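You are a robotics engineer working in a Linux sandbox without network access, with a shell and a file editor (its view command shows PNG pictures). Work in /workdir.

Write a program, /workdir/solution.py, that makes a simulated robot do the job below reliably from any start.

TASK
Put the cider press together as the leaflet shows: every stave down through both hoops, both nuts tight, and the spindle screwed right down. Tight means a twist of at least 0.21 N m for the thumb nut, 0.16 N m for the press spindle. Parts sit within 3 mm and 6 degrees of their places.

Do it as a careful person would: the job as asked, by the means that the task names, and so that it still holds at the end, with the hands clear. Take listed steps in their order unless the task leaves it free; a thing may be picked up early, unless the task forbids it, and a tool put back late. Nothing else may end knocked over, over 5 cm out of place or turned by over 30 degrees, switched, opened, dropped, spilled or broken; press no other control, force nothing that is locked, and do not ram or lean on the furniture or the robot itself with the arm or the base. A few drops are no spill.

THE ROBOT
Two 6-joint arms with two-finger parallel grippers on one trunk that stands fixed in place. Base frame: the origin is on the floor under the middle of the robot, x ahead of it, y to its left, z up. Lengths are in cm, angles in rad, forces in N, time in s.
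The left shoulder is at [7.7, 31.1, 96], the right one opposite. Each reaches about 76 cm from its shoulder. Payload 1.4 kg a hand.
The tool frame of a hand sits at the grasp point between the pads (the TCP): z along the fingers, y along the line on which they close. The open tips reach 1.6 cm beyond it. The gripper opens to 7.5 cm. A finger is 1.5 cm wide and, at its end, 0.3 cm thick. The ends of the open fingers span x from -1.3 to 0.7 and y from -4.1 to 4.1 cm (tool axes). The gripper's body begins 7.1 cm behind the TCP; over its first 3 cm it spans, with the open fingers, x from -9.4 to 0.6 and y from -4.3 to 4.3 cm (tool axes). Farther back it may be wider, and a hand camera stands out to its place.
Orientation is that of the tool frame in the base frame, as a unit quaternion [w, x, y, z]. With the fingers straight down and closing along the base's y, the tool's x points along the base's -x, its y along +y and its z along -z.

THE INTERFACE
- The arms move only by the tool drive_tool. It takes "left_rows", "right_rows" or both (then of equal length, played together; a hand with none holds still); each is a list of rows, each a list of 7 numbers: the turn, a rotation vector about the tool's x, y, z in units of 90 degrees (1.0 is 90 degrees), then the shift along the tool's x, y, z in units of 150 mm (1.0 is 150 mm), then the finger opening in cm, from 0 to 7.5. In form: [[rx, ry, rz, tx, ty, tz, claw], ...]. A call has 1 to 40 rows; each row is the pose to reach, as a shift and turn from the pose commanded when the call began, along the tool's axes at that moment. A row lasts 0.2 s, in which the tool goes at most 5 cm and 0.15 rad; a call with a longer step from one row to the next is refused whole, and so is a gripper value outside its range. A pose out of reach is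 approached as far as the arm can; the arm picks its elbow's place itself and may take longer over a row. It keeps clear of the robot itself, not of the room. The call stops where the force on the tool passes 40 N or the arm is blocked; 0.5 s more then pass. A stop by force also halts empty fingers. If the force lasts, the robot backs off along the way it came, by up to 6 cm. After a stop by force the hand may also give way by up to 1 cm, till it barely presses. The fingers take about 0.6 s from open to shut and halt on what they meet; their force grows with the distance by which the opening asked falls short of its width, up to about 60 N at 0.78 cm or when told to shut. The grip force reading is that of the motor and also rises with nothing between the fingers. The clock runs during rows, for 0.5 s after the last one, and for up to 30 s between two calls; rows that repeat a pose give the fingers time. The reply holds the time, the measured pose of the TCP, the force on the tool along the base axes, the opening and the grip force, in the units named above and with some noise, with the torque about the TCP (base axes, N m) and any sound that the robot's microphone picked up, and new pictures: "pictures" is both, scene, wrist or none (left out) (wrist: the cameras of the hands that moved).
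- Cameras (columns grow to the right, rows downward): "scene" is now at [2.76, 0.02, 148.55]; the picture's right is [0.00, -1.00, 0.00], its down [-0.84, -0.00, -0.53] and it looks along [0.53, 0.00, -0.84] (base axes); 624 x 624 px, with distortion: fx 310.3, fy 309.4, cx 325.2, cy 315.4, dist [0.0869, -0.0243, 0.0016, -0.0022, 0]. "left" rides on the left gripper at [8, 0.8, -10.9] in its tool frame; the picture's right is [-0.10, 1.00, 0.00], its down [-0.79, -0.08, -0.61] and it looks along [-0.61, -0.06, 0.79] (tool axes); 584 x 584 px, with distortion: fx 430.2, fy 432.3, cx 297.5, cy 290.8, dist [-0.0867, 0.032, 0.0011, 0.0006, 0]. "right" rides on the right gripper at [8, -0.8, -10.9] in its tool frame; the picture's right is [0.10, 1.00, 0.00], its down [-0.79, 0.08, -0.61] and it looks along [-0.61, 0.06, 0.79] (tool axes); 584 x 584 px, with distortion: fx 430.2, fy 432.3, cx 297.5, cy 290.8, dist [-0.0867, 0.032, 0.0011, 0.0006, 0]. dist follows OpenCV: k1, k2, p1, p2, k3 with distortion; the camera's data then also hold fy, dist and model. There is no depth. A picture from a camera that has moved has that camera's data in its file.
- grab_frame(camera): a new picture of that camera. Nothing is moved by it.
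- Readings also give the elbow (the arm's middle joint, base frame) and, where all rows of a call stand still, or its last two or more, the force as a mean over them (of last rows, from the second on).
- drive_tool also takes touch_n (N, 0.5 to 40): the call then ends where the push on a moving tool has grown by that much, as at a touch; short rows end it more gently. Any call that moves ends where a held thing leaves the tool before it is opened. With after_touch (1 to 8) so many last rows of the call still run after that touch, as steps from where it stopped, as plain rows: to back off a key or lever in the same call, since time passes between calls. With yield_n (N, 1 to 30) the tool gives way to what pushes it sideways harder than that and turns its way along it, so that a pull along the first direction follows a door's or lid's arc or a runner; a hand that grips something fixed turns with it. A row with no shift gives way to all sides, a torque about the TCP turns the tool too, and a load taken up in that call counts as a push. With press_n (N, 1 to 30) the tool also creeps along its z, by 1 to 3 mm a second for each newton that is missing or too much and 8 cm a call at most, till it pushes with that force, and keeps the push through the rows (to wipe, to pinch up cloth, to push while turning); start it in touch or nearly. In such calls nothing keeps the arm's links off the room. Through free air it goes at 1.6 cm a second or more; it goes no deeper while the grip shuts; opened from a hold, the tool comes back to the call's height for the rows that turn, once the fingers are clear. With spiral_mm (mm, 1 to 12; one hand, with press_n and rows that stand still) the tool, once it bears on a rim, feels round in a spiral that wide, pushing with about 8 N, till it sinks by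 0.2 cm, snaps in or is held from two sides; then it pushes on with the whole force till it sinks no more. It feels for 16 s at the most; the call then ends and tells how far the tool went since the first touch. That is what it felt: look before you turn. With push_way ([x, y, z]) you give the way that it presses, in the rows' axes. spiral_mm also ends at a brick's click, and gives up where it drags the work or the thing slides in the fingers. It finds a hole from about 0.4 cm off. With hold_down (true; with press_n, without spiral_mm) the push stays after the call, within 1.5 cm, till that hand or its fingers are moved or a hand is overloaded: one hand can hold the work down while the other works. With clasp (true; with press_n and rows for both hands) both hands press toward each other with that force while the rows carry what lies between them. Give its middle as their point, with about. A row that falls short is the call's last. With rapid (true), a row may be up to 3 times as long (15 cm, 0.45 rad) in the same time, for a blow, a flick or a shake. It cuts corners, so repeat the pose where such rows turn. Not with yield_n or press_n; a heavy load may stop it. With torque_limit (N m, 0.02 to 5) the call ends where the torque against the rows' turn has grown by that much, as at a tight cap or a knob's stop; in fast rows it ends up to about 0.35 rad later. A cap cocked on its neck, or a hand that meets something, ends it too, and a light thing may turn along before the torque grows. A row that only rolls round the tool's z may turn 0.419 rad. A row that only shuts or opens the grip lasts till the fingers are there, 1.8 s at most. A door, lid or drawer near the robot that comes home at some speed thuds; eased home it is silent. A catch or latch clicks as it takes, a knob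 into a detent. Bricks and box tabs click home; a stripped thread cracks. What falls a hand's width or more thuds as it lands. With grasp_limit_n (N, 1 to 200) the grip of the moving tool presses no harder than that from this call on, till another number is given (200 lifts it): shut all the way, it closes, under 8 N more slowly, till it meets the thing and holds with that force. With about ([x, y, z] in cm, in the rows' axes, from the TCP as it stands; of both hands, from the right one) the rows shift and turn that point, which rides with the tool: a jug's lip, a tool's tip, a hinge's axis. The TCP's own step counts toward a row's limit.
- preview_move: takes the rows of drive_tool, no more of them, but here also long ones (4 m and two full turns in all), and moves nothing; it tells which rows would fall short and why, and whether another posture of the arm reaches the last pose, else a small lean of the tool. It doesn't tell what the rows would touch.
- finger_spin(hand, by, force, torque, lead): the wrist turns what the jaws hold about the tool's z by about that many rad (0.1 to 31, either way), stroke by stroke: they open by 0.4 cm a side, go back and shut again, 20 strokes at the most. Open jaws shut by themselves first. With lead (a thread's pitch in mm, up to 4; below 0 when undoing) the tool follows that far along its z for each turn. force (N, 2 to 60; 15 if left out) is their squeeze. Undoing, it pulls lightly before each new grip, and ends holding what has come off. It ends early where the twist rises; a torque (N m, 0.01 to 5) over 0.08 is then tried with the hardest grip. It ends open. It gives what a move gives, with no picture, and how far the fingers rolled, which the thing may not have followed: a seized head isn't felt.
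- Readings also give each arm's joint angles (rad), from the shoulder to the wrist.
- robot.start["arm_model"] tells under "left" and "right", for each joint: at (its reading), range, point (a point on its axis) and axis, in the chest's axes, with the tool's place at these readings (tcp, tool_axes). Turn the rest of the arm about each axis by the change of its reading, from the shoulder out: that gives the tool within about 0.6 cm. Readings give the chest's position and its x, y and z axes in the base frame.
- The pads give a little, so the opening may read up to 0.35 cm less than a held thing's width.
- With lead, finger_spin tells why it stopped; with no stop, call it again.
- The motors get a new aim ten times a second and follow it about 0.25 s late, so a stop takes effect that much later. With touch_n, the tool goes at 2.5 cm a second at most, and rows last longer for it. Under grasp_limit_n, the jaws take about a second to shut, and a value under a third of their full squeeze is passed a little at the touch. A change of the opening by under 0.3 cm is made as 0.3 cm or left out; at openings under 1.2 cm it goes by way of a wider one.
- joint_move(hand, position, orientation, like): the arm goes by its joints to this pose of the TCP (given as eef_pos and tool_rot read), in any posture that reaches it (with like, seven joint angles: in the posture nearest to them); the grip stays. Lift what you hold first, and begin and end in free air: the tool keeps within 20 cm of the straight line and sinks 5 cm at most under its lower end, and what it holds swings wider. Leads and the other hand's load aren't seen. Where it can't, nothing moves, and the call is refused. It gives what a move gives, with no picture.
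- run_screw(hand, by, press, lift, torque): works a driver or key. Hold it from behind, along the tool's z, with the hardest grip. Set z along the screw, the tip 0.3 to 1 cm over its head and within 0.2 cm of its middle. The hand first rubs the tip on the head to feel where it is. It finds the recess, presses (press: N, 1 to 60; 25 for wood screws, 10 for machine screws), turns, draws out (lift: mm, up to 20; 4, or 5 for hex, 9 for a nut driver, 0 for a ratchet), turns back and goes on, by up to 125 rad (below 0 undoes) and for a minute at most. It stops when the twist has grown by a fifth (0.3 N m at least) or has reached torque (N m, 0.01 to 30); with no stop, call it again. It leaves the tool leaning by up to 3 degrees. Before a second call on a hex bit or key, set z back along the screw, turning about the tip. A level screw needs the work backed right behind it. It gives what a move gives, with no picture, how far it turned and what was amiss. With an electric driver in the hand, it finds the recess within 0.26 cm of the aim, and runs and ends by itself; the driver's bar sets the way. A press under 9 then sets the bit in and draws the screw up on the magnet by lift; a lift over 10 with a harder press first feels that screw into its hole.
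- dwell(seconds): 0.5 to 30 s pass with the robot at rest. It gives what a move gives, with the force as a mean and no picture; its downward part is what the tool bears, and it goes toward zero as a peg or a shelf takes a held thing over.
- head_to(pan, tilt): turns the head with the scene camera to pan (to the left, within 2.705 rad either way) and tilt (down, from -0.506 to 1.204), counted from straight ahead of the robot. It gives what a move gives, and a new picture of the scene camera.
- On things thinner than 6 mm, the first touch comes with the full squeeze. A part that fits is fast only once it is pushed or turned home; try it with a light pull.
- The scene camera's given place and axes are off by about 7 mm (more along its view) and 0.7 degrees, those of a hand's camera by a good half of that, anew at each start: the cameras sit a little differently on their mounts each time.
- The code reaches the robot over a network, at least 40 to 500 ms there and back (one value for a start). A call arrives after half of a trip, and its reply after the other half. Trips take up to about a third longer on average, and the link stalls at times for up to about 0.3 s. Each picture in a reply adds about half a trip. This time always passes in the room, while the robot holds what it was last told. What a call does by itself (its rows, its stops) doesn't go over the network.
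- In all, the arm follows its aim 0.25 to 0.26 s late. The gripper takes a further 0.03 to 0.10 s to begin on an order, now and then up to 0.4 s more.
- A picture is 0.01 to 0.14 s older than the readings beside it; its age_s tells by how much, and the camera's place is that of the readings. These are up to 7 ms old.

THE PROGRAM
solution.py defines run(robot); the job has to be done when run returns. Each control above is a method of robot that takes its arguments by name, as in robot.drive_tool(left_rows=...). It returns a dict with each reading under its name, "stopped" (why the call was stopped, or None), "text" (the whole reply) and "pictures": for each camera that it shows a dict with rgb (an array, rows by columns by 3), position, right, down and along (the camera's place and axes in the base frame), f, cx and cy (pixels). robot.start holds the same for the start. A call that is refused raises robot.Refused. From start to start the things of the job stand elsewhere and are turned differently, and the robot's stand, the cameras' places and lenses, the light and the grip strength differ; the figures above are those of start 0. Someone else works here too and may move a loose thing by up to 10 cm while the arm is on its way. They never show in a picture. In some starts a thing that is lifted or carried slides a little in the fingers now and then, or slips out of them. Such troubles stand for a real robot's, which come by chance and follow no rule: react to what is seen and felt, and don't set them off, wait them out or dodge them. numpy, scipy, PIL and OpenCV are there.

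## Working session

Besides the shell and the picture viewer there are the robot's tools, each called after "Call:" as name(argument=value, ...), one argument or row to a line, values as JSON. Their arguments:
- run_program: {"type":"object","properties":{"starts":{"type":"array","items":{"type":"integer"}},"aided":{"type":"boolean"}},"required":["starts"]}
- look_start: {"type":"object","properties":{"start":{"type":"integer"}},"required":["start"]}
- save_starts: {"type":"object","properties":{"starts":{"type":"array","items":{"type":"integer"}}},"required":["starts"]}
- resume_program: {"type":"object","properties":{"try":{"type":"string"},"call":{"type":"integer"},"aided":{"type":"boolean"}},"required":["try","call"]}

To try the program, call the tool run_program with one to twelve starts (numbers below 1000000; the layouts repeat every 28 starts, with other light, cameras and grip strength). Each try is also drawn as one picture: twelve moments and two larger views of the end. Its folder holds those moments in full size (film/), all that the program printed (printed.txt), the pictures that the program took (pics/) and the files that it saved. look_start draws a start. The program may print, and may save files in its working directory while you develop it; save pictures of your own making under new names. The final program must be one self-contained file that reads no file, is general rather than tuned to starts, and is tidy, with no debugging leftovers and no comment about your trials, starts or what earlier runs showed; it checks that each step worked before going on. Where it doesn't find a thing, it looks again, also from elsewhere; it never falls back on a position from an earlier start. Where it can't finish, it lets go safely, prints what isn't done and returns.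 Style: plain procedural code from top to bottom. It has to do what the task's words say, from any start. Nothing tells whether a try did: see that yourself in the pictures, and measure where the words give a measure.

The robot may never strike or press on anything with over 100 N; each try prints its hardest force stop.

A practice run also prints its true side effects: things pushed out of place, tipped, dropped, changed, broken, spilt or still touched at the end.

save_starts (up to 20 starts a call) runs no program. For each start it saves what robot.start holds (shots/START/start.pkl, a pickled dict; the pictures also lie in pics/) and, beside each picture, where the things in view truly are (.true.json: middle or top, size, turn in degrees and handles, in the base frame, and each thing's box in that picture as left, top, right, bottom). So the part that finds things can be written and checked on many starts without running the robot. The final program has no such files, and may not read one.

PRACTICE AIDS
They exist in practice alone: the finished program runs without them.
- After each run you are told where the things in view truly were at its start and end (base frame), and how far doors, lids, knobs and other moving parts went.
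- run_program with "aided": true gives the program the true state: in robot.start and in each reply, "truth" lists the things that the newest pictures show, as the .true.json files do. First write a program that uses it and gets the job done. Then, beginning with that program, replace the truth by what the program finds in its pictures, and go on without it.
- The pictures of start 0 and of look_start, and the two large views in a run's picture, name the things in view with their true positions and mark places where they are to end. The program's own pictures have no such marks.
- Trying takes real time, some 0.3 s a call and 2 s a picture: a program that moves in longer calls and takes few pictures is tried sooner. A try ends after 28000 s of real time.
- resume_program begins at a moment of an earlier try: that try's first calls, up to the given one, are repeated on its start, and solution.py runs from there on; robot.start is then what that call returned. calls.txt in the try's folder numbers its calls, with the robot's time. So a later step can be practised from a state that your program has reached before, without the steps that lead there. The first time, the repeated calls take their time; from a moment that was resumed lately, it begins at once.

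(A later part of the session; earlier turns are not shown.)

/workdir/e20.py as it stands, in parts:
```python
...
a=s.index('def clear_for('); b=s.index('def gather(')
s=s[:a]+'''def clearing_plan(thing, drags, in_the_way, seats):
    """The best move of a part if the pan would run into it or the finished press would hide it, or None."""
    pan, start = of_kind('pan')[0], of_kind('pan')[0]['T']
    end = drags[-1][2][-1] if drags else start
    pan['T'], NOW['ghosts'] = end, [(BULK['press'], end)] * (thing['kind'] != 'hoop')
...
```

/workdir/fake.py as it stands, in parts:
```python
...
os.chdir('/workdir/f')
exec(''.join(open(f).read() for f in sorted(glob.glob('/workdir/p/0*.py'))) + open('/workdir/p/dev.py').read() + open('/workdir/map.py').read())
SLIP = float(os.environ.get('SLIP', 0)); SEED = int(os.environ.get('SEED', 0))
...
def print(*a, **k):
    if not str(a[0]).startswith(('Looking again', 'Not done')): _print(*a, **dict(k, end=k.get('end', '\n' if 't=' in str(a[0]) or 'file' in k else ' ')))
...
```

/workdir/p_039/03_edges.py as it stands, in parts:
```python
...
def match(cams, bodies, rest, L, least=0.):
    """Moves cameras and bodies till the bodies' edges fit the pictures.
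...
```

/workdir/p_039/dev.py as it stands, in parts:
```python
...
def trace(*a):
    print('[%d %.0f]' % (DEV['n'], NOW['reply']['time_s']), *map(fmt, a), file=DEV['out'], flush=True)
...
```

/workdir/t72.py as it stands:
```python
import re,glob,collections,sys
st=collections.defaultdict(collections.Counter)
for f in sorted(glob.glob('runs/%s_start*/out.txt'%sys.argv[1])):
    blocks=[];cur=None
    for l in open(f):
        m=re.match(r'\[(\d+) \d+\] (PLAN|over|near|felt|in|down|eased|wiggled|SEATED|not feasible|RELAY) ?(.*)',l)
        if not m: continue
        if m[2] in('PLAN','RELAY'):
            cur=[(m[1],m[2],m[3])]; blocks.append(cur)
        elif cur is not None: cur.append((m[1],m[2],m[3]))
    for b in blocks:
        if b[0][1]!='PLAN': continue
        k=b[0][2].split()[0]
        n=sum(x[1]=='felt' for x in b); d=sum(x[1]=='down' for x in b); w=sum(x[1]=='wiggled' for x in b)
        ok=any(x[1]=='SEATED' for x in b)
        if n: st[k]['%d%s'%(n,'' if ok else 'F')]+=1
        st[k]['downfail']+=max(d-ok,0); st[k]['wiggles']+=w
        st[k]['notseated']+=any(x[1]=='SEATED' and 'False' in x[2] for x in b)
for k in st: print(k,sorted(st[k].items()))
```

Call:
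run_program(
  starts=[369,381,203,385,209,335,388,389,391,404,408,396],
  aided=true,
)

```text
start 369: the program ran to its end; ended at 1680 s after 775 calls; force stops 0; side effects: none; picture: runs/039_start369/film.png
truly, at the start (base frame, cm): press pan middle [56.4, -4.0, 83.0], turned -94.0 degrees; hoop frame middle [58.0, -34.1, 77.1], turned -82.0 degrees; stave middle [46.5, 38.1, 79.1], turned -101.0 degrees; stave middle [45.7, 33.6, 79.1], turned -101.0 degrees; stave middle [44.8, 29.1, 79.1], turned -101.0 degrees; stave middle [44.0, 24.5, 79.1], turned -101.0 degrees; stave middle [43.1, 20.0, 79.1], turned -101.0 degrees; stave middle [51.6, 37.2, 79.1], turned -101.0 degrees; stave middle [50.8, 32.6, 79.1], turned -101.0 degrees; stave middle [49.9, 28.1, 79.1], turned -101.0 degrees; stave middle [49.1, 23.6, 79.1], turned -101.0 degrees; stave middle [48.2, 19.1, 79.1], turned -101.0 degrees; wooden plunger middle [37.8, -10.8, 79.2], turned -138.0 degrees; crossbeam middle [68.3, 30.0, 75.1], turned -44.0 degrees; spacer sleeve middle [40.3, -21.6, 76.8], turned 114.0 degrees; spacer sleeve middle [46.7, -26.3, 76.8], turned 145.0 degrees
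truly, at the end (base frame, cm): press pan middle [42.0, 2.5, 83.0], turned -90.0 degrees; hoop frame middle [43.4, 2.5, 80.1], turned -90.0 degrees; stave middle [43.4, -2.5, 81.5], turned 180.0 degrees; stave middle [40.4, -1.6, 81.5], turned 144.0 degrees; stave middle [48.2, 4.0, 81.5], turned 108.0 degrees; stave middle [46.3, -1.6, 81.5], turned -144.0 degrees; stave middle [48.2, 0.9, 81.5], turned -108.0 degrees; stave middle [40.4, 6.5, 81.5], turned -144.0 degrees; stave middle [38.7, 0.9, 81.5], turned 108.0 degrees; stave middle [38.6, 4.0, 81.5], turned -108.0 degrees; stave middle [46.3, 6.5, 81.5], turned -36.0 degrees; stave middle [43.4, 7.5, 81.5], turned -180.0 degrees; wooden plunger middle [43.4, 2.4, 82.2], turned 133.0 degrees; crossbeam middle [43.3, 2.6, 89.9], turned -90.0 degrees; spacer sleeve middle [43.4, 11.1, 86.0], turned 145.0 degrees; spacer sleeve middle [43.4, -6.0, 86.0], turned -169.0 degrees
Looking again: the spindle has slipped out
The press is put together.

start 381: the program ran to its end; ended at 1763 s after 874 calls; force stops 0; side effects: none; picture: runs/039_start381/film.png
truly, at the start (base frame, cm): press pan middle [65.1, -7.2, 83.0], turned -160.0 degrees; hoop frame middle [64.3, -36.4, 77.1], turned -99.0 degrees; stave middle [49.7, 29.5, 79.1], turned -86.0 degrees; stave middle [50.1, 24.9, 79.1], turned -86.0 degrees; stave middle [50.4, 20.3, 79.1], turned -86.0 degrees; stave middle [50.7, 15.7, 79.1], turned -86.0 degrees; stave middle [51.0, 11.1, 79.1], turned -86.0 degrees; stave middle [54.9, 29.9, 79.1], turned -86.0 degrees; stave middle [55.2, 25.3, 79.1], turned -86.0 degrees; stave middle [55.6, 20.7, 79.1], turned -86.0 degrees; stave middle [55.9, 16.1, 79.1], turned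 -86.0 degrees; stave middle [56.2, 11.5, 79.1], turned -86.0 degrees; wooden plunger middle [48.8, -27.3, 79.2], turned 143.0 degrees; crossbeam middle [69.8, 26.0, 75.1], turned -120.0 degrees; spacer sleeve middle [77.4, -32.8, 76.8], turned -56.0 degrees; spacer sleeve middle [48.4, -45.9, 76.8], turned -157.0 degrees
truly, at the end (base frame, cm): press pan middle [53.9, -4.1, 83.0], turned 172.0 degrees; hoop frame middle [53.8, -5.5, 80.1], turned -8.0 degrees; stave middle [54.7, -10.4, 81.5], turned -170.0 degrees; stave middle [57.4, -9.0, 81.5], turned -134.0 degrees; stave middle [58.2, -3.2, 81.5], turned -62.0 degrees; stave middle [49.4, -7.9, 81.5], turned -62.0 degrees; stave middle [58.7, -6.2, 81.5], turned -98.0 degrees; stave middle [48.8, -4.9, 81.5], turned -98.0 degrees; stave middle [50.2, -2.1, 81.5], turned -134.0 degrees; stave middle [52.9, -0.6, 81.5], turned -170.0 degrees; stave middle [51.6, -10.0, 81.5], turned -26.0 degrees; stave middle [55.9, -1.0, 81.5], turned -26.0 degrees; wooden plunger middle [53.6, -5.4, 82.2], turned -105.0 degrees; crossbeam middle [53.7, -5.4, 89.9], turned 172.0 degrees; spacer sleeve middle [45.3, -4.3, 86.0], turned -79.0 degrees; spacer sleeve middle [62.2, -6.6, 86.0], turned -119.0 degrees
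Looking again: the beam has slipped out
Looking again: the beam has slipped out
The press is put together.

start 203: the program ran to its end; ended at 1800 s after 876 calls; force stops 0; side effects: none; picture: runs/039_start203/film.png
truly, at the start (base frame, cm): press pan middle [54.5, 2.9, 83.0], turned -25.0 degrees; hoop frame middle [67.9, -21.1, 77.1], turned 180.0 degrees; stave middle [48.1, 40.6, 79.1], turned -83.0 degrees; stave middle [48.6, 36.1, 79.1], turned -83.0 degrees; stave middle [49.2, 31.5, 79.1], turned -83.0 degrees; stave middle [49.7, 26.9, 79.1], turned -83.0 degrees; stave middle [50.2, 22.3, 79.1], turned -83.0 degrees; stave middle [53.2, 41.2, 79.1], turned -83.0 degrees; stave middle [53.8, 36.7, 79.1], turned -83.0 degrees; stave middle [54.3, 32.1, 79.1], turned -83.0 degrees; stave middle [54.9, 27.5, 79.1], turned -83.0 degrees; stave middle [55.4, 23.0, 79.1], turned -83.0 degrees; wooden plunger middle [48.6, -17.3, 79.2], turned -84.0 degrees; crossbeam middle [68.0, 39.3, 75.1], turned -44.0 degrees; spacer sleeve middle [45.7, -37.1, 76.8], turned 109.0 degrees; spacer sleeve middle [63.9, -35.7, 76.8], turned 26.0 degrees
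truly, at the end (base frame, cm): press pan middle [54.7, 6.4, 83.0], turned 7.0 degrees; hoop frame middle [54.6, 7.8, 80.1], turned -173.0 degrees; stave middle [58.2, 11.2, 81.5], turned 133.0 degrees; stave middle [58.9, 5.4, 81.5], turned -119.0 degrees; stave middle [49.6, 7.2, 81.5], turned -83.0 degrees; stave middle [56.7, 3.3, 81.5], turned -155.0 degrees; stave middle [59.5, 8.4, 81.5], turned -83.0 degrees; stave middle [52.4, 12.3, 81.5], turned -155.0 degrees; stave middle [50.2, 10.2, 81.5], turned -119.0 degrees; stave middle [50.9, 4.3, 81.5], turned -46.0 degrees; stave middle [55.5, 12.7, 81.5], turned -11.0 degrees; stave middle [53.6, 2.9, 81.5], turned -11.0 degrees; wooden plunger middle [54.5, 7.8, 82.2], turned -77.0 degrees; crossbeam middle [54.4, 7.9, 89.9], turned 7.0 degrees; spacer sleeve middle [46.1, 6.8, 86.0], turned 116.0 degrees; spacer sleeve middle [62.9, 8.8, 86.0], turned 73.0 degrees
The press is put together.

start 385: the program ran to its end; ended at 2018 s after 869 calls; force stops 0; side effects: none; picture: runs/039_start385/film.png
truly, at the start (base frame, cm): press pan middle [64.9, -7.1, 83.0], turned -96.0 degrees; hoop frame middle [73.8, -42.9, 77.1], turned -152.0 degrees; stave middle [44.8, 27.7, 79.1], turned -84.0 degrees; stave middle [45.3, 23.1, 79.1], turned -84.0 degrees; stave middle [45.7, 18.5, 79.1], turned -84.0 degrees; stave middle [46.2, 13.9, 79.1], turned -84.0 degrees; stave middle [46.7, 9.4, 79.1], turned -84.0 degrees; stave middle [50.0, 28.2, 79.1], turned -84.0 degrees; stave middle [50.5, 23.6, 79.1], turned -84.0 degrees; stave middle [50.9, 19.0, 79.1], turned -84.0 degrees; stave middle [51.4, 14.5, 79.1], turned -84.0 degrees; stave middle [51.9, 9.9, 79.1], turned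 -84.0 degrees; wooden plunger middle [55.5, -27.8, 79.2], turned 78.0 degrees; crossbeam middle [76.3, 26.0, 75.1], turned 60.0 degrees; spacer sleeve middle [50.1, -11.0, 76.8], turned -158.0 degrees; spacer sleeve middle [52.8, -45.2, 76.8], turned 170.0 degrees
truly, at the end (base frame, cm): press pan middle [50.7, -9.6, 83.0], turned -100.0 degrees; hoop frame middle [52.2, -9.9, 80.1], turned -100.0 degrees; stave middle [47.7, -7.6, 81.5], turned -118.0 degrees; stave middle [51.3, -14.8, 81.5], turned -10.0 degrees; stave middle [57.1, -9.2, 81.5], turned -82.0 degrees; stave middle [55.7, -6.4, 81.5], turned -46.0 degrees; stave middle [54.4, -14.4, 81.5], turned -154.0 degrees; stave middle [49.9, -5.4, 81.5], turned -154.0 degrees; stave middle [48.6, -13.4, 81.5], turned -46.0 degrees; stave middle [56.6, -12.2, 81.5], turned -118.0 degrees; stave middle [47.2, -10.6, 81.5], turned -82.0 degrees; stave middle [53.0, -4.9, 81.5], turned -9.0 degrees; wooden plunger middle [52.1, -10.0, 82.3], turned -148.0 degrees; crossbeam middle [52.0, -9.9, 89.9], turned 80.0 degrees; spacer sleeve middle [53.5, -1.5, 86.0], turned -91.0 degrees; spacer sleeve middle [50.6, -18.2, 86.0], turned -9.0 degrees
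Looking again: the plunger has slipped out
Looking again: the sleeve has slipped out
The press is put together.

start 209: the program ran to its end; ended at 1679 s after 765 calls; force stops 0; side effects: none; picture: runs/039_start209/film.png
truly, at the start (base frame, cm): press pan middle [55.3, 1.5, 83.0], turned 179.0 degrees; hoop frame middle [66.6, -38.8, 77.1], turned -43.0 degrees; stave middle [38.0, 41.2, 79.1], turned -89.0 degrees; stave middle [38.0, 36.6, 79.1], turned -89.0 degrees; stave middle [38.1, 32.0, 79.1], turned -89.0 degrees; stave middle [38.2, 27.4, 79.1], turned -89.0 degrees; stave middle [38.2, 22.8, 79.1], turned -89.0 degrees; stave middle [43.2, 41.3, 79.1], turned -89.0 degrees; stave middle [43.2, 36.7, 79.1], turned -89.0 degrees; stave middle [43.3, 32.1, 79.1], turned -89.0 degrees; stave middle [43.4, 27.5, 79.1], turned -89.0 degrees; stave middle [43.4, 22.9, 79.1], turned -89.0 degrees; wooden plunger middle [35.7, -12.3, 79.2], turned 8.0 degrees; crossbeam middle [59.4, 32.6, 75.1], turned 168.0 degrees; spacer sleeve middle [61.8, -17.3, 76.8], turned -39.0 degrees; spacer sleeve middle [42.1, -39.6, 76.8], turned 5.0 degrees
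truly, at the end (base frame, cm): press pan middle [44.9, 5.2, 83.0], turned 161.0 degrees; hoop frame middle [44.5, 3.9, 80.1], turned -19.0 degrees; stave middle [39.8, 5.5, 81.5], turned -109.0 degrees; stave middle [44.4, -1.1, 81.5], turned 179.0 degrees; stave middle [39.7, 2.4, 81.5], turned 107.0 degrees; stave middle [47.4, -0.2, 81.5], turned -145.0 degrees; stave middle [49.2, 2.3, 81.5], turned -109.0 degrees; stave middle [41.5, -0.1, 81.5], turned 143.0 degrees; stave middle [44.5, 8.9, 81.5], turned 179.0 degrees; stave middle [47.5, 7.9, 81.5], turned 143.0 degrees; stave middle [41.6, 8.0, 81.5], turned 35.0 degrees; stave middle [49.3, 5.3, 81.5], turned -73.0 degrees; wooden plunger middle [44.5, 3.9, 82.2], turned 34.0 degrees; crossbeam middle [44.4, 3.9, 89.9], turned 161.0 degrees; spacer sleeve middle [36.3, 6.6, 86.0], turned 31.0 degrees; spacer sleeve middle [52.5, 1.2, 86.0], turned 95.0 degrees
The press is put together.

start 335: the program ran to its end; ended at 1547 s after 752 calls; force stops 0; side effects: none; picture: runs/039_start335/film.png
truly, at the start (base frame, cm): press pan middle [52.3, 8.3, 83.0], turned 74.0 degrees; hoop frame middle [63.6, -16.8, 77.1], turned 178.0 degrees; stave middle [44.7, 46.9, 79.1], turned -80.0 degrees; stave middle [45.5, 42.4, 79.1], turned -80.0 degrees; stave middle [46.4, 37.8, 79.1], turned -80.0 degrees; stave middle [47.2, 33.3, 79.1], turned -80.0 degrees; stave middle [48.0, 28.8, 79.1], turned -80.0 degrees; stave middle [49.8, 47.8, 79.1], turned -80.0 degrees; stave middle [50.7, 43.3, 79.1], turned -80.0 degrees; stave middle [51.5, 38.8, 79.1], turned -80.0 degrees; stave middle [52.3, 34.2, 79.1], turned -80.0 degrees; stave middle [53.1, 29.7, 79.1], turned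 -80.0 degrees; wooden plunger middle [46.3, -15.9, 79.2], turned 64.0 degrees; crossbeam middle [71.3, 45.1, 75.1], turned 19.0 degrees; spacer sleeve middle [42.3, -32.8, 76.8], turned -44.0 degrees; spacer sleeve middle [63.8, -34.6, 76.8], turned 79.0 degrees
truly, at the end (base frame, cm): press pan middle [48.7, 8.6, 83.0], turned 91.0 degrees; hoop frame middle [47.3, 8.5, 80.1], turned -88.0 degrees; stave middle [47.5, 3.6, 81.5], turned -178.0 degrees; stave middle [47.2, 13.5, 81.5], turned -178.0 degrees; stave middle [50.4, 4.6, 81.5], turned -142.0 degrees; stave middle [52.1, 7.1, 81.5], turned -106.0 degrees; stave middle [42.6, 9.9, 81.5], turned -106.0 degrees; stave middle [44.3, 12.5, 81.5], turned -142.0 degrees; stave middle [50.1, 12.6, 81.5], turned 146.0 degrees; stave middle [42.6, 6.8, 81.5], turned 110.0 degrees; stave middle [44.5, 4.4, 81.5], turned -35.0 degrees; wooden plunger middle [47.3, 8.5, 82.2], turned 95.0 degrees; crossbeam middle [47.3, 8.7, 89.9], turned -89.0 degrees; spacer sleeve middle [47.2, 17.1, 86.0], turned 32.0 degrees; spacer sleeve middle [47.6, 0.1, 86.0], turned 169.0 degrees; thumb nut middle [47.5, 0.1, 91.4], turned -113.0 degrees
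The press is put together.

start 388: the program ran to its end; ended at 1674 s after 804 calls; force stops 0; side effects: none; picture: runs/039_start388/film.png
truly, at the start (base frame, cm): press pan middle [61.8, -6.9, 83.0], turned 73.0 degrees; hoop frame middle [64.5, -32.8, 77.1], turned -101.0 degrees; stave middle [38.8, 29.5, 79.1], turned -64.0 degrees; stave middle [40.8, 25.4, 79.1], turned -64.0 degrees; stave middle [42.8, 21.2, 79.1], turned -64.0 degrees; stave middle [44.9, 17.1, 79.1], turned -64.0 degrees; stave middle [46.9, 13.0, 79.1], turned -64.0 degrees; stave middle [43.4, 31.8, 79.1], turned -64.0 degrees; stave middle [45.5, 27.7, 79.1], turned -64.0 degrees; stave middle [47.5, 23.5, 79.1], turned -64.0 degrees; stave middle [49.5, 19.4, 79.1], turned -64.0 degrees; stave middle [51.6, 15.3, 79.1], turned -64.0 degrees; wooden plunger middle [41.4, -28.4, 79.2], turned -2.0 degrees; crossbeam middle [59.5, 26.7, 75.1], turned -86.0 degrees; spacer sleeve middle [57.0, -49.9, 76.8], turned 100.0 degrees; spacer sleeve middle [46.1, -4.3, 76.8], turned -84.0 degrees
truly, at the end (base frame, cm): press pan middle [50.2, -4.1, 83.0], turned 103.0 degrees; hoop frame middle [48.8, -4.4, 80.1], turned -76.0 degrees; stave middle [52.6, -7.6, 81.5], turned -130.0 degrees; stave middle [53.8, -4.8, 81.5], turned -94.0 degrees; stave middle [50.0, -9.2, 81.5], turned 14.0 degrees; stave middle [45.0, -1.1, 81.5], turned -130.0 degrees; stave middle [50.8, 0.3, 81.5], turned -22.0 degrees; stave middle [43.9, -4.0, 81.5], turned -94.0 degrees; stave middle [47.7, 0.5, 81.5], turned 14.0 degrees; stave middle [53.1, -1.7, 81.5], turned -58.0 degrees; stave middle [46.9, -9.0, 81.5], turned -22.0 degrees; stave middle [44.6, -7.0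, 81.5], turned -58.0 degrees; wooden plunger middle [48.8, -4.4, 82.2], turned 41.0 degrees; crossbeam middle [48.9, -4.3, 89.9], turned 103.0 degrees; spacer sleeve middle [50.8, -12.7, 86.0], turned 142.0 degrees; spacer sleeve middle [46.9, 3.9, 86.0], turned -115.0 degrees
The press is put together.

start 389: the program ran to its end; ended at 1876 s after 794 calls; force stops 0; side effects: none; picture: runs/039_start389/film.png
truly, at the start (base frame, cm): press pan middle [60.4, 8.7, 83.0], turned -28.0 degrees; hoop frame middle [72.0, -18.3, 77.1], turned -88.0 degrees; stave middle [44.3, 47.7, 79.1], turned -93.0 degrees; stave middle [44.1, 43.1, 79.1], turned -93.0 degrees; stave middle [43.8, 38.5, 79.1], turned -93.0 degrees; stave middle [43.6, 33.9, 79.1], turned -93.0 degrees; stave middle [43.4, 29.3, 79.1], turned -93.0 degrees; stave middle [49.5, 47.4, 79.1], turned -93.0 degrees; stave middle [49.2, 42.8, 79.1], turned -93.0 degrees; stave middle [49.0, 38.2, 79.1], turned -93.0 degrees; stave middle [48.8, 33.6, 79.1], turned -93.0 degrees; stave middle [48.6, 29.0, 79.1], turned -93.0 degrees; wooden plunger middle [56.0, -25.0, 79.2], turned 65.0 degrees; crossbeam middle [71.1, 45.7, 75.1], turned -95.0 degrees; spacer sleeve middle [49.9, -7.6, 76.8], turned 164.0 degrees; spacer sleeve middle [53.7, -15.6, 76.8], turned -140.0 degrees
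truly, at the end (base frame, cm): press pan middle [44.2, 3.5, 83.0], turned -71.0 degrees; hoop frame middle [45.5, 4.0, 80.1], turned -70.0 degrees; stave middle [49.6, 1.2, 81.5], turned -124.0 degrees; stave middle [50.5, 4.1, 81.5], turned -88.0 degrees; stave middle [47.2, -0.7, 81.5], turned -160.0 degrees; stave middle [49.4, 7.0, 81.5], turned 128.0 degrees; stave middle [46.9, 8.7, 81.5], turned 164.0 degrees; stave middle [44.1, -0.8, 81.5], turned 164.0 degrees; stave middle [40.5, 3.8, 81.5], turned 92.0 degrees; stave middle [41.4, 6.8, 81.5], turned -124.0 degrees; stave middle [41.5, 0.9, 81.5], turned 128.0 degrees; stave middle [43.8, 8.7, 81.5], turned -160.0 degrees; wooden plunger middle [45.5, 3.8, 82.2], turned 144.0 degrees; crossbeam middle [45.6, 4.0, 89.9], turned 109.0 degrees; spacer sleeve middle [42.8, 12.0, 86.0], turned 93.0 degrees; spacer sleeve middle [48.4, -4.1, 86.0], turned 149.0 degrees
Looking again: the beam has slipped out
The press is put together.

start 391: the program ran to its end; ended at 1938 s after 782 calls; force stops 0; side effects: none; picture: runs/039_start391/film.png
truly, at the start (base frame, cm): press pan middle [52.3, 8.3, 83.0], turned 74.0 degrees; hoop frame middle [63.6, -16.8, 77.1], turned 178.0 degrees; stave middle [44.7, 46.9, 79.1], turned -80.0 degrees; stave middle [45.5, 42.4, 79.1], turned -80.0 degrees; stave middle [46.4, 37.8, 79.1], turned -80.0 degrees; stave middle [47.2, 33.3, 79.1], turned -80.0 degrees; stave middle [48.0, 28.8, 79.1], turned -80.0 degrees; stave middle [49.8, 47.8, 79.1], turned -80.0 degrees; stave middle [50.7, 43.3, 79.1], turned -80.0 degrees; stave middle [51.5, 38.8, 79.1], turned -80.0 degrees; stave middle [52.3, 34.2, 79.1], turned -80.0 degrees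; stave middle [53.1, 29.7, 79.1], turned -80.0 degrees; wooden plunger middle [46.3, -15.9, 79.2], turned 64.0 degrees; crossbeam middle [71.3, 45.1, 75.1], turned 19.0 degrees; spacer sleeve middle [42.3, -32.8, 76.8], turned -44.0 degrees; spacer sleeve middle [63.8, -34.6, 76.8], turned 79.0 degrees
truly, at the end (base frame, cm): press pan middle [47.9, 8.0, 83.0], turned 95.0 degrees; hoop frame middle [46.5, 7.9, 80.1], turned -85.0 degrees; stave middle [47.0, 2.9, 81.5], turned -175.0 degrees; stave middle [51.1, 9.9, 81.5], turned 113.0 degrees; stave middle [51.4, 6.9, 81.5], turned -103.0 degrees; stave middle [49.8, 4.2, 81.5], turned -139.0 degrees; stave middle [46.1, 12.9, 81.5], turned -175.0 degrees; stave middle [44.0, 3.7, 81.5], turned 150.0 degrees; stave middle [41.7, 9.0, 81.5], turned -103.0 degrees; stave middle [49.0, 12.2, 81.5], turned 149.0 degrees; stave middle [41.9, 5.9, 81.5], turned -67.0 degrees; stave middle [43.2, 11.7, 81.5], turned 41.0 degrees; wooden plunger middle [46.4, 8.0, 82.2], turned 84.0 degrees; crossbeam middle [46.5, 8.0, 89.9], turned -85.0 degrees; spacer sleeve middle [47.3, -0.6, 86.0], turned -99.0 degrees; spacer sleeve middle [45.8, 16.3, 86.0], turned 85.0 degrees
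The press is put together.

start 404: the program ran to its end; ended at 1520 s after 741 calls; force stops 0; side effects: none; picture: runs/039_start404/film.png
truly, at the start (base frame, cm): press pan middle [47.6, 22.0, 83.0], turned -179.0 degrees; hoop frame middle [65.5, -11.2, 77.1], turned 100.0 degrees; stave middle [39.9, 55.6, 79.1], turned -90.0 degrees; stave middle [39.8, 51.0, 79.1], turned -90.0 degrees; stave middle [39.8, 46.4, 79.1], turned -90.0 degrees; stave middle [39.8, 41.8, 79.1], turned -90.0 degrees; stave middle [39.7, 37.2, 79.1], turned -90.0 degrees; stave middle [45.1, 55.6, 79.1], turned -90.0 degrees; stave middle [45.0, 51.0, 79.1], turned -90.0 degrees; stave middle [45.0, 46.4, 79.1], turned -90.0 degrees; stave middle [45.0, 41.8, 79.1], turned -90.0 degrees; stave middle [44.9, 37.2, 79.1], turned -90.0 degrees; wooden plunger middle [49.8, 5.5, 79.2], turned 16.0 degrees; crossbeam middle [65.6, 52.0, 75.1], turned -152.0 degrees; spacer sleeve middle [38.3, -24.7, 76.8], turned -22.0 degrees; spacer sleeve middle [52.5, -6.5, 76.8], turned -39.0 degrees
truly, at the end (base frame, cm): press pan middle [47.6, 22.0, 83.0], turned -179.0 degrees; hoop frame middle [47.7, 20.7, 80.1], turned -179.0 degrees; stave middle [43.5, 23.5, 81.5], turned -124.0 degrees; stave middle [43.7, 17.6, 81.5], turned 127.0 degrees; stave middle [51.8, 17.8, 81.5], turned -125.0 degrees; stave middle [49.1, 25.5, 81.5], turned 163.0 degrees; stave middle [49.3, 15.9, 81.5], turned -160.0 degrees; stave middle [51.7, 23.7, 81.5], turned 127.0 degrees; stave middle [46.0, 25.4, 81.5], turned -161.0 degrees; stave middle [46.2, 15.8, 81.5], turned 163.0 degrees; stave middle [42.7, 20.5, 81.5], turned -89.0 degrees; stave middle [52.6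, 20.8, 81.5], turned -89.0 degrees; wooden plunger middle [47.5, 20.7, 82.2], turned 92.0 degrees; crossbeam middle [47.6, 20.6, 89.9], turned -179.0 degrees; spacer sleeve middle [39.1, 20.5, 86.0], turned 8.0 degrees; spacer sleeve middle [56.1, 20.8, 86.0], turned -23.0 degrees
The press is put together.

start 408: the program ran to its end; ended at 1863 s after 821 calls; force stops 0; side effects: none; picture: runs/039_start408/film.png
truly, at the start (base frame, cm): press pan middle [50.2, -0.7, 83.0], turned -74.0 degrees; hoop frame middle [63.6, -28.0, 77.1], turned -56.0 degrees; stave middle [47.3, 36.8, 79.1], turned -86.0 degrees; stave middle [47.6, 32.3, 79.1], turned -86.0 degrees; stave middle [47.9, 27.7, 79.1], turned -86.0 degrees; stave middle [48.2, 23.1, 79.1], turned -86.0 degrees; stave middle [48.4, 18.5, 79.1], turned -86.0 degrees; stave middle [52.5, 37.2, 79.1], turned -86.0 degrees; stave middle [52.8, 32.6, 79.1], turned -86.0 degrees; stave middle [53.1, 28.0, 79.1], turned -86.0 degrees; stave middle [53.4, 23.4, 79.1], turned -86.0 degrees; stave middle [53.6, 18.8, 79.1], turned -86.0 degrees; wooden plunger middle [44.0, -20.9, 79.2], turned 79.0 degrees; crossbeam middle [75.1, 32.9, 75.1], turned 42.0 degrees; spacer sleeve middle [45.9, -49.5, 76.8], turned 123.0 degrees; spacer sleeve middle [40.0, -32.2, 76.8], turned -2.0 degrees
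truly, at the end (base frame, cm): press pan middle [46.0, 0.5, 83.0], turned -83.0 degrees; hoop frame middle [47.5, 0.6, 80.1], turned -83.0 degrees; stave middle [46.9, 5.6, 81.5], turned -172.0 degrees; stave middle [42.6, 1.5, 81.5], turned 79.0 degrees; stave middle [50.9, -3.0, 81.5], turned -137.0 degrees; stave middle [52.4, -0.3, 81.5], turned -101.0 degrees; stave middle [48.1, -4.4, 81.5], turned 8.0 degrees; stave middle [49.9, 4.9, 81.5], turned 151.0 degrees; stave middle [44.1, 4.2, 81.5], turned -137.0 degrees; stave middle [43.0, -1.6, 81.5], turned -65.0 degrees; stave middle [52.0, 2.7, 81.5], turned -65.0 degrees; stave middle [45.1, -3.8, 81.5], turned -29.0 degrees; wooden plunger middle [47.3, 0.6, 82.2], turned -168.0 degrees; crossbeam middle [47.5, 0.7, 89.9], turned -83.0 degrees; spacer sleeve middle [48.5, -7.7, 86.0], turned 174.0 degrees; spacer sleeve middle [46.4, 9.1, 86.0], turned 19.0 degrees
Looking again: the beam has slipped out
Looking again: the nut has slipped out
The press is put together.

start 396: the program ran to its end; ended at 2054 s after 965 calls; force stops 0; side effects: none; picture: runs/039_start396/film.png
truly, at the start (base frame, cm): press pan middle [64.9, -1.3, 83.0], turned -88.0 degrees; hoop frame middle [65.2, -25.3, 77.1], turned -102.0 degrees; stave middle [46.5, 34.9, 79.1], turned -87.0 degrees; stave middle [46.7, 30.3, 79.1], turned -87.0 degrees; stave middle [47.0, 25.7, 79.1], turned -87.0 degrees; stave middle [47.2, 21.1, 79.1], turned -87.0 degrees; stave middle [47.5, 16.5, 79.1], turned -87.0 degrees; stave middle [51.7, 35.2, 79.1], turned -87.0 degrees; stave middle [51.9, 30.6, 79.1], turned -87.0 degrees; stave middle [52.2, 26.0, 79.1], turned -87.0 degrees; stave middle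 [52.4, 21.4, 79.1], turned -87.0 degrees; stave middle [52.7, 16.8, 79.1], turned -87.0 degrees; wooden plunger middle [44.9, -11.3, 79.2], turned -39.0 degrees; crossbeam middle [72.4, 40.6, 75.1], turned -70.0 degrees; spacer sleeve middle [42.3, -26.8, 76.8], turned 47.0 degrees; thumb nut middle [50.3, -24.4, 74.8], turned -99.0 degrees
truly, at the end (base frame, cm): press pan middle [51.2, -1.3, 83.0], turned -88.0 degrees; hoop frame middle [52.7, -1.2, 80.1], turned -88.0 degrees; stave middle [55.8, -5.1, 81.5], turned -142.0 degrees; stave middle [57.4, 0.5, 81.5], turned -70.0 degrees; stave middle [52.8, -6.2, 81.5], turned 2.0 degrees; stave middle [57.5, -2.6, 81.5], turned -107.0 degrees; stave middle [55.5, 2.9, 81.5], turned -34.0 degrees; stave middle [48.0, -2.9, 81.5], turned -70.0 degrees; stave middle [49.6, 2.7, 81.5], turned -142.0 degrees; stave middle [49.9, -5.4, 81.5], turned -34.0 degrees; stave middle [52.5, 3.8, 81.5], turned 2.0 degrees; stave middle [47.9, 0.2, 81.5], turned -106.0 degrees; wooden plunger middle [52.6, -1.3, 82.2], turned -54.0 degrees; crossbeam middle [52.6, -1.2, 89.9], turned 91.0 degrees; spacer sleeve middle [52.9, -9.7, 86.0], turned -178.0 degrees; spacer sleeve middle [52.4, 7.3, 86.0], turned 94.0 degrees
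Looking again: the hoop has slipped out
Looking again: the nut has slipped out
The press is put together.
```

```bash
cd /workdir && python t72.py '039'; cat ends.py; python ends.py 039_start369 039_start381 039_start203 039_start385 039_start209 039_start335 039_start388 039_start389 039_start391 039_start404 039_start408 039_start396
```

```text
hoop [('1', 12), ('downfail', 0), ('notseated', 0), ('wiggles', 0)]
stave [('1', 116), ('2', 4), ('downfail', 0), ('notseated', 1), ('wiggles', 19)]
plunger [('1', 12), ('downfail', 0), ('notseated', 1), ('wiggles', 0)]
sleeve [('1', 24), ('downfail', 0), ('notseated', 0), ('wiggles', 2)]
beam [('1', 12), ('downfail', 0), ('notseated', 0), ('wiggles', 0)]
nut [('1', 24), ('downfail', 0), ('notseated', 0), ('wiggles', 0)]
spindle [('1', 12), ('downfail', 0), ('notseated', 0), ('wiggles', 0)]
# ends.py run... : the last hand picture of each run, upright and cropped -> v/a.png
import cv2, numpy as np, sys, glob
ims = []
for r in sys.argv[1:]:
    f = sorted((p for p in glob.glob(f'/workdir/runs/{r}/pics/*.png') if 'scene' not in p), key=lambda p: int(p.split('/')[-1].split('_')[0]))[-1]
    im = cv2.imread(f)[::-1, ::-1][170:584, 85:499].copy(); cv2.putText(im, r[-3:], (5, 25), 0, .8, (0, 0, 255), 2); ims.append(im)
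ims += [ims[0] * 0] * (-len(ims) % 4)
cv2.imwrite('/workdir/v/a.png', np.vstack([np.hstack(ims[i:i + 4]) for i in range(0, len(ims), 4)]))
```

View /workdir/v/a.png

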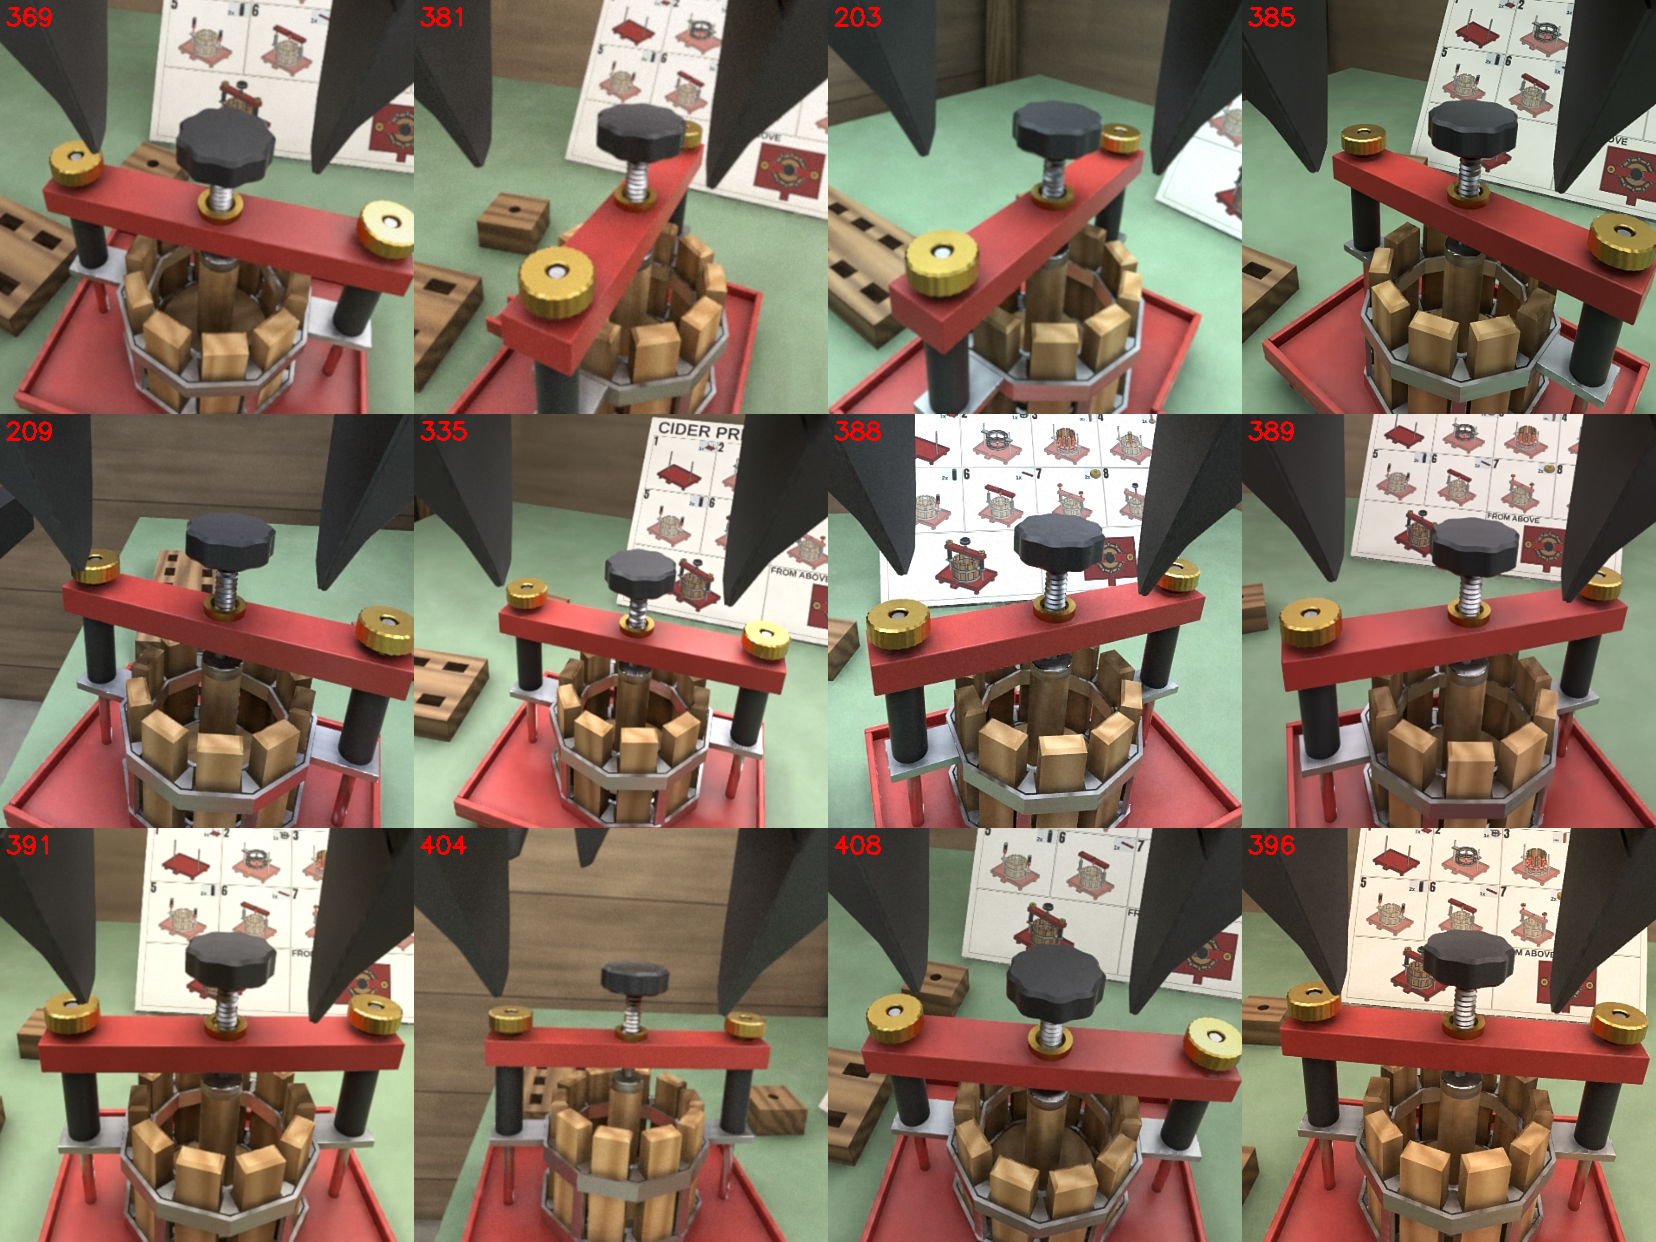

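```bash
cd /workdir && cat > final.py <<'EOF'
# builds the final program: all parts, without the tracing
import glob, re, ast
src = ''.join(open(f).read() for f in sorted(glob.glob('/workdir/p/0*.py')))
lines = [l for l in src.split('\n') if not re.match(r'\s*(robot = )?trace(_\w+)?\(', l)]
out = '\n'.join(lines)
ast.parse(out)
assert 'trace' not in out.replace('np.trace', ''), [l for l in lines if 'trace' in l]
open('/workdir/final_solution.py', 'w').write(out)
print(len(lines), 'lines')
EOF
python final.py; python -m pyflakes final_solution.py; sed -n 1,30p final_solution.py; grep -n "open(\|pickle\|imwrite\|print(\|DEV\|truth" final_solution.py; grep -n "#" final_solution.py | grep -v "# -----" | cut -c1-170; grep -n "exec\|solution\|p/0" fake.py | head; awk 'length>150' final_solution.py | wc -l
```

```text
2477 lines
"""Assembles the cider press with both arms.

Lengths are in cm, angles in rad, and a pose is a 4 x 4 matrix. Every part is known as a few convex solids. Their edges are
fitted to the pictures, and one Kalman filter keeps the parts' poses together with the errors of the arms and cameras.
"""
import cv2
import numpy as np
from scipy.sparse.csgraph import dijkstra
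from scipy.spatial import ConvexHull
from scipy.spatial.transform import Rotation

HANDS = ('left', 'right')
OTHER = {'left': 'right', 'right': 'left'}
SIDE = {'left': 1, 'right': -1}
EX, EY, UP = np.eye(3)
TABLE = 74.
RANDOM = np.random.default_rng(0)
NOW = {}


# ---------------------------------------------------------------- geometry

def norm(v):
    return np.linalg.norm(v, axis=-1)


def unit(v):
    return v / (norm(v)[..., None] + 1e-12)


2006:        print('Looking again:', mishap)
2065:        print('Looking again:', mishap)
2362:                    print('Looking again:', mishap)
2461:        print('Trouble:', trouble)
2476:    print('Not done: ' + ', '.join(undone()) if undone() else 'The press is put together.')
183:# brightness, red - green and blue - green of each paint, and how far its brightness can be trusted
295:# How well a thing that is in its place fits its outline, compared with the others.
299:# For keeping clear, a thing is a few upright prisms: x, y, bottom, top, half length, half width, corner radius, wall.
432:    # What lies beyond the table may have any colour but black.
550:# An arm's errors: of its base, its joints' zeros, their give under weight, the load, the tool, a rest that wanders,
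551:# a shift of the tool that comes about through the joints, and the log of the most that a joint adds for that shift.
582:        # The shift undoes most of what the wrist's zeros do to the tool's place.
1105:# For each paint, the ranges of log green, log red / green and log blue / green, taken against the table.
1112:# The ways in which things can rest: turns from upright.
1174:    # Looking at a layer below the top as well keeps the table's green rim from counting as top.
1307:    # In its holder a part stands out too little by its colour, so its edges have to do.
1342:        # The knob shows far better than the shaft, which is therefore tried in all directions.
1445:# Further grips, too slight for fitting a part but good enough for moving it about the table.
1458:# How far above its seat a part clears the press, and how far above it the close fit begins.
1461:# How far above its seat a threaded part meets its thread.
1463:# The heights above its seat at which a part may be let go. The beam slides down by itself: in the grip it would tip and jam.
1466:# Holes into which a fingertip can hook.
1543:        # Fingers that reach under the spindle's knob can only leave backwards.
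1802:    # One view from afar does not tell which way a lying part points, so it is searched for again from close by.
1832:        # Where other things hide it, as in the rack, they show where it is.
1839:        # The beam's bush is so low that the fingertips have to bear on the beam.
1897:        # A middling fit may be a wrong one, so the part is then also tried where it may have slid to.
1953:            # The beam may catch on the rods just where it is let go.
1972:            # A part that lies may have rolled or tipped, so it is looked for afresh.
2122:# The pitch, the height and width of the wheel, the grip for tightening, and the twist to be read then, friction allowed for.
2223:# Pulled by a rod, the pan swings round a point this far behind that rod.
2323:        # The hand lifts a little, so that it cannot wedge the pan against the table, and then makes up for its own give.
2419:    # A nut that is tightened alone would tip the hoops, so both are run down first.
4:exec(''.join(open(f).read() for f in sorted(glob.glob('/workdir/p/0*.py'))) + open('/workdir/p/dev.py').read() + open('/workdir/map.py').read())
1
python3.13: No module named pyflakes
```

```bash
cd /workdir && cat > lint.py <<'EOF'
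import ast, builtins, symtable, sys
src = open(sys.argv[1]).read()
top = symtable.symtable(src, 'f', 'exec')
defined = {s.get_name() for s in top.get_symbols() if s.is_assigned() or s.is_imported() or s.is_namespace()} | set(dir(builtins))
used = set()
def walk(t):
    for s in t.get_symbols():
        if s.is_referenced() and (s.is_global() or t is top):
            used.add(s.get_name())
            if s.get_name() not in defined: print('UNDEFINED', s.get_name(), 'in', t.get_name())
    for c in t.get_children(): walk(c)
walk(top)
print('unused globals', sorted(s.get_name() for s in top.get_symbols() if (s.is_assigned() or s.is_imported()) and s.get_name() not in used))
for f in ast.walk(ast.parse(src)):
    if isinstance(f, ast.FunctionDef):
        names = [n for n in ast.walk(f) if isinstance(n, ast.Name)]
        idle = ({n.id for n in names if isinstance(n.ctx, ast.Store)} | {a.arg for a in f.args.args}) - {n.id for n in names if isinstance(n.ctx, ast.Load)} - {'_'}
        if idle: print('unused in', f.name, idle)
EOF
python lint.py final_solution.py; cp final_solution.py solution.py; python -c "import solution; print('imports')"; rm -rf __pycache__/solution*; tail -45 solution.py
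```

```text
unused globals ['finger_solids', 'hand_balls', 'rig_solids', 'run', 'skin']
unused in pick_ease {'start'}
imports
        gather()
        bring_pan(seats)
        gather()
    build(seats)
    for hand in HANDS:
        look_at(around(of_kind('pan')[0]['T'][:3, 3] + 11 * UP, 6), [28, 34], [hand])


def free_hands():
    """Puts down what the hands hold, and takes them clear."""
    NOW['ghosts'] = []
    for hand in HANDS:
        if held(hand):
            put_aside(held(hand))
    park()


def undone():
    """What is still wrong with the press."""
    parts = [thing for thing in THINGS if thing['kind'] in MASS]
    wrong = [thing['kind'] + ' not in place' for thing in parts if thing['lost'] or not thing['seat'] or not seated(thing, thing['seat'])]
    return wrong + [thing['kind'] + ' not tight' for thing in parts if thing['kind'] in THREAD and not thing.get('tight')]


def worked(step, *arguments):
    """Does a step of the job, and tells whether it ran to its end."""
    try:
        step(*arguments)
    except (RuntimeError, InterruptedError, NOW['robot'].Refused) as trouble:
        print('Trouble:', trouble)
        return False
    return True


def run(robot):
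    begin(robot)
    worked(survey)
    seats = list_seats()
    for _ in range(5 if NOW['table'] else 0):
        for thing in THINGS:
            thing['tries'] = 0
        done = not any(held(hand) for hand in HANDS) and worked(assemble, seats) and not undone()
        if worked(free_hands) and done:
            break
    print('Not done: ' + ', '.join(undone()) if undone() else 'The press is put together.')
```

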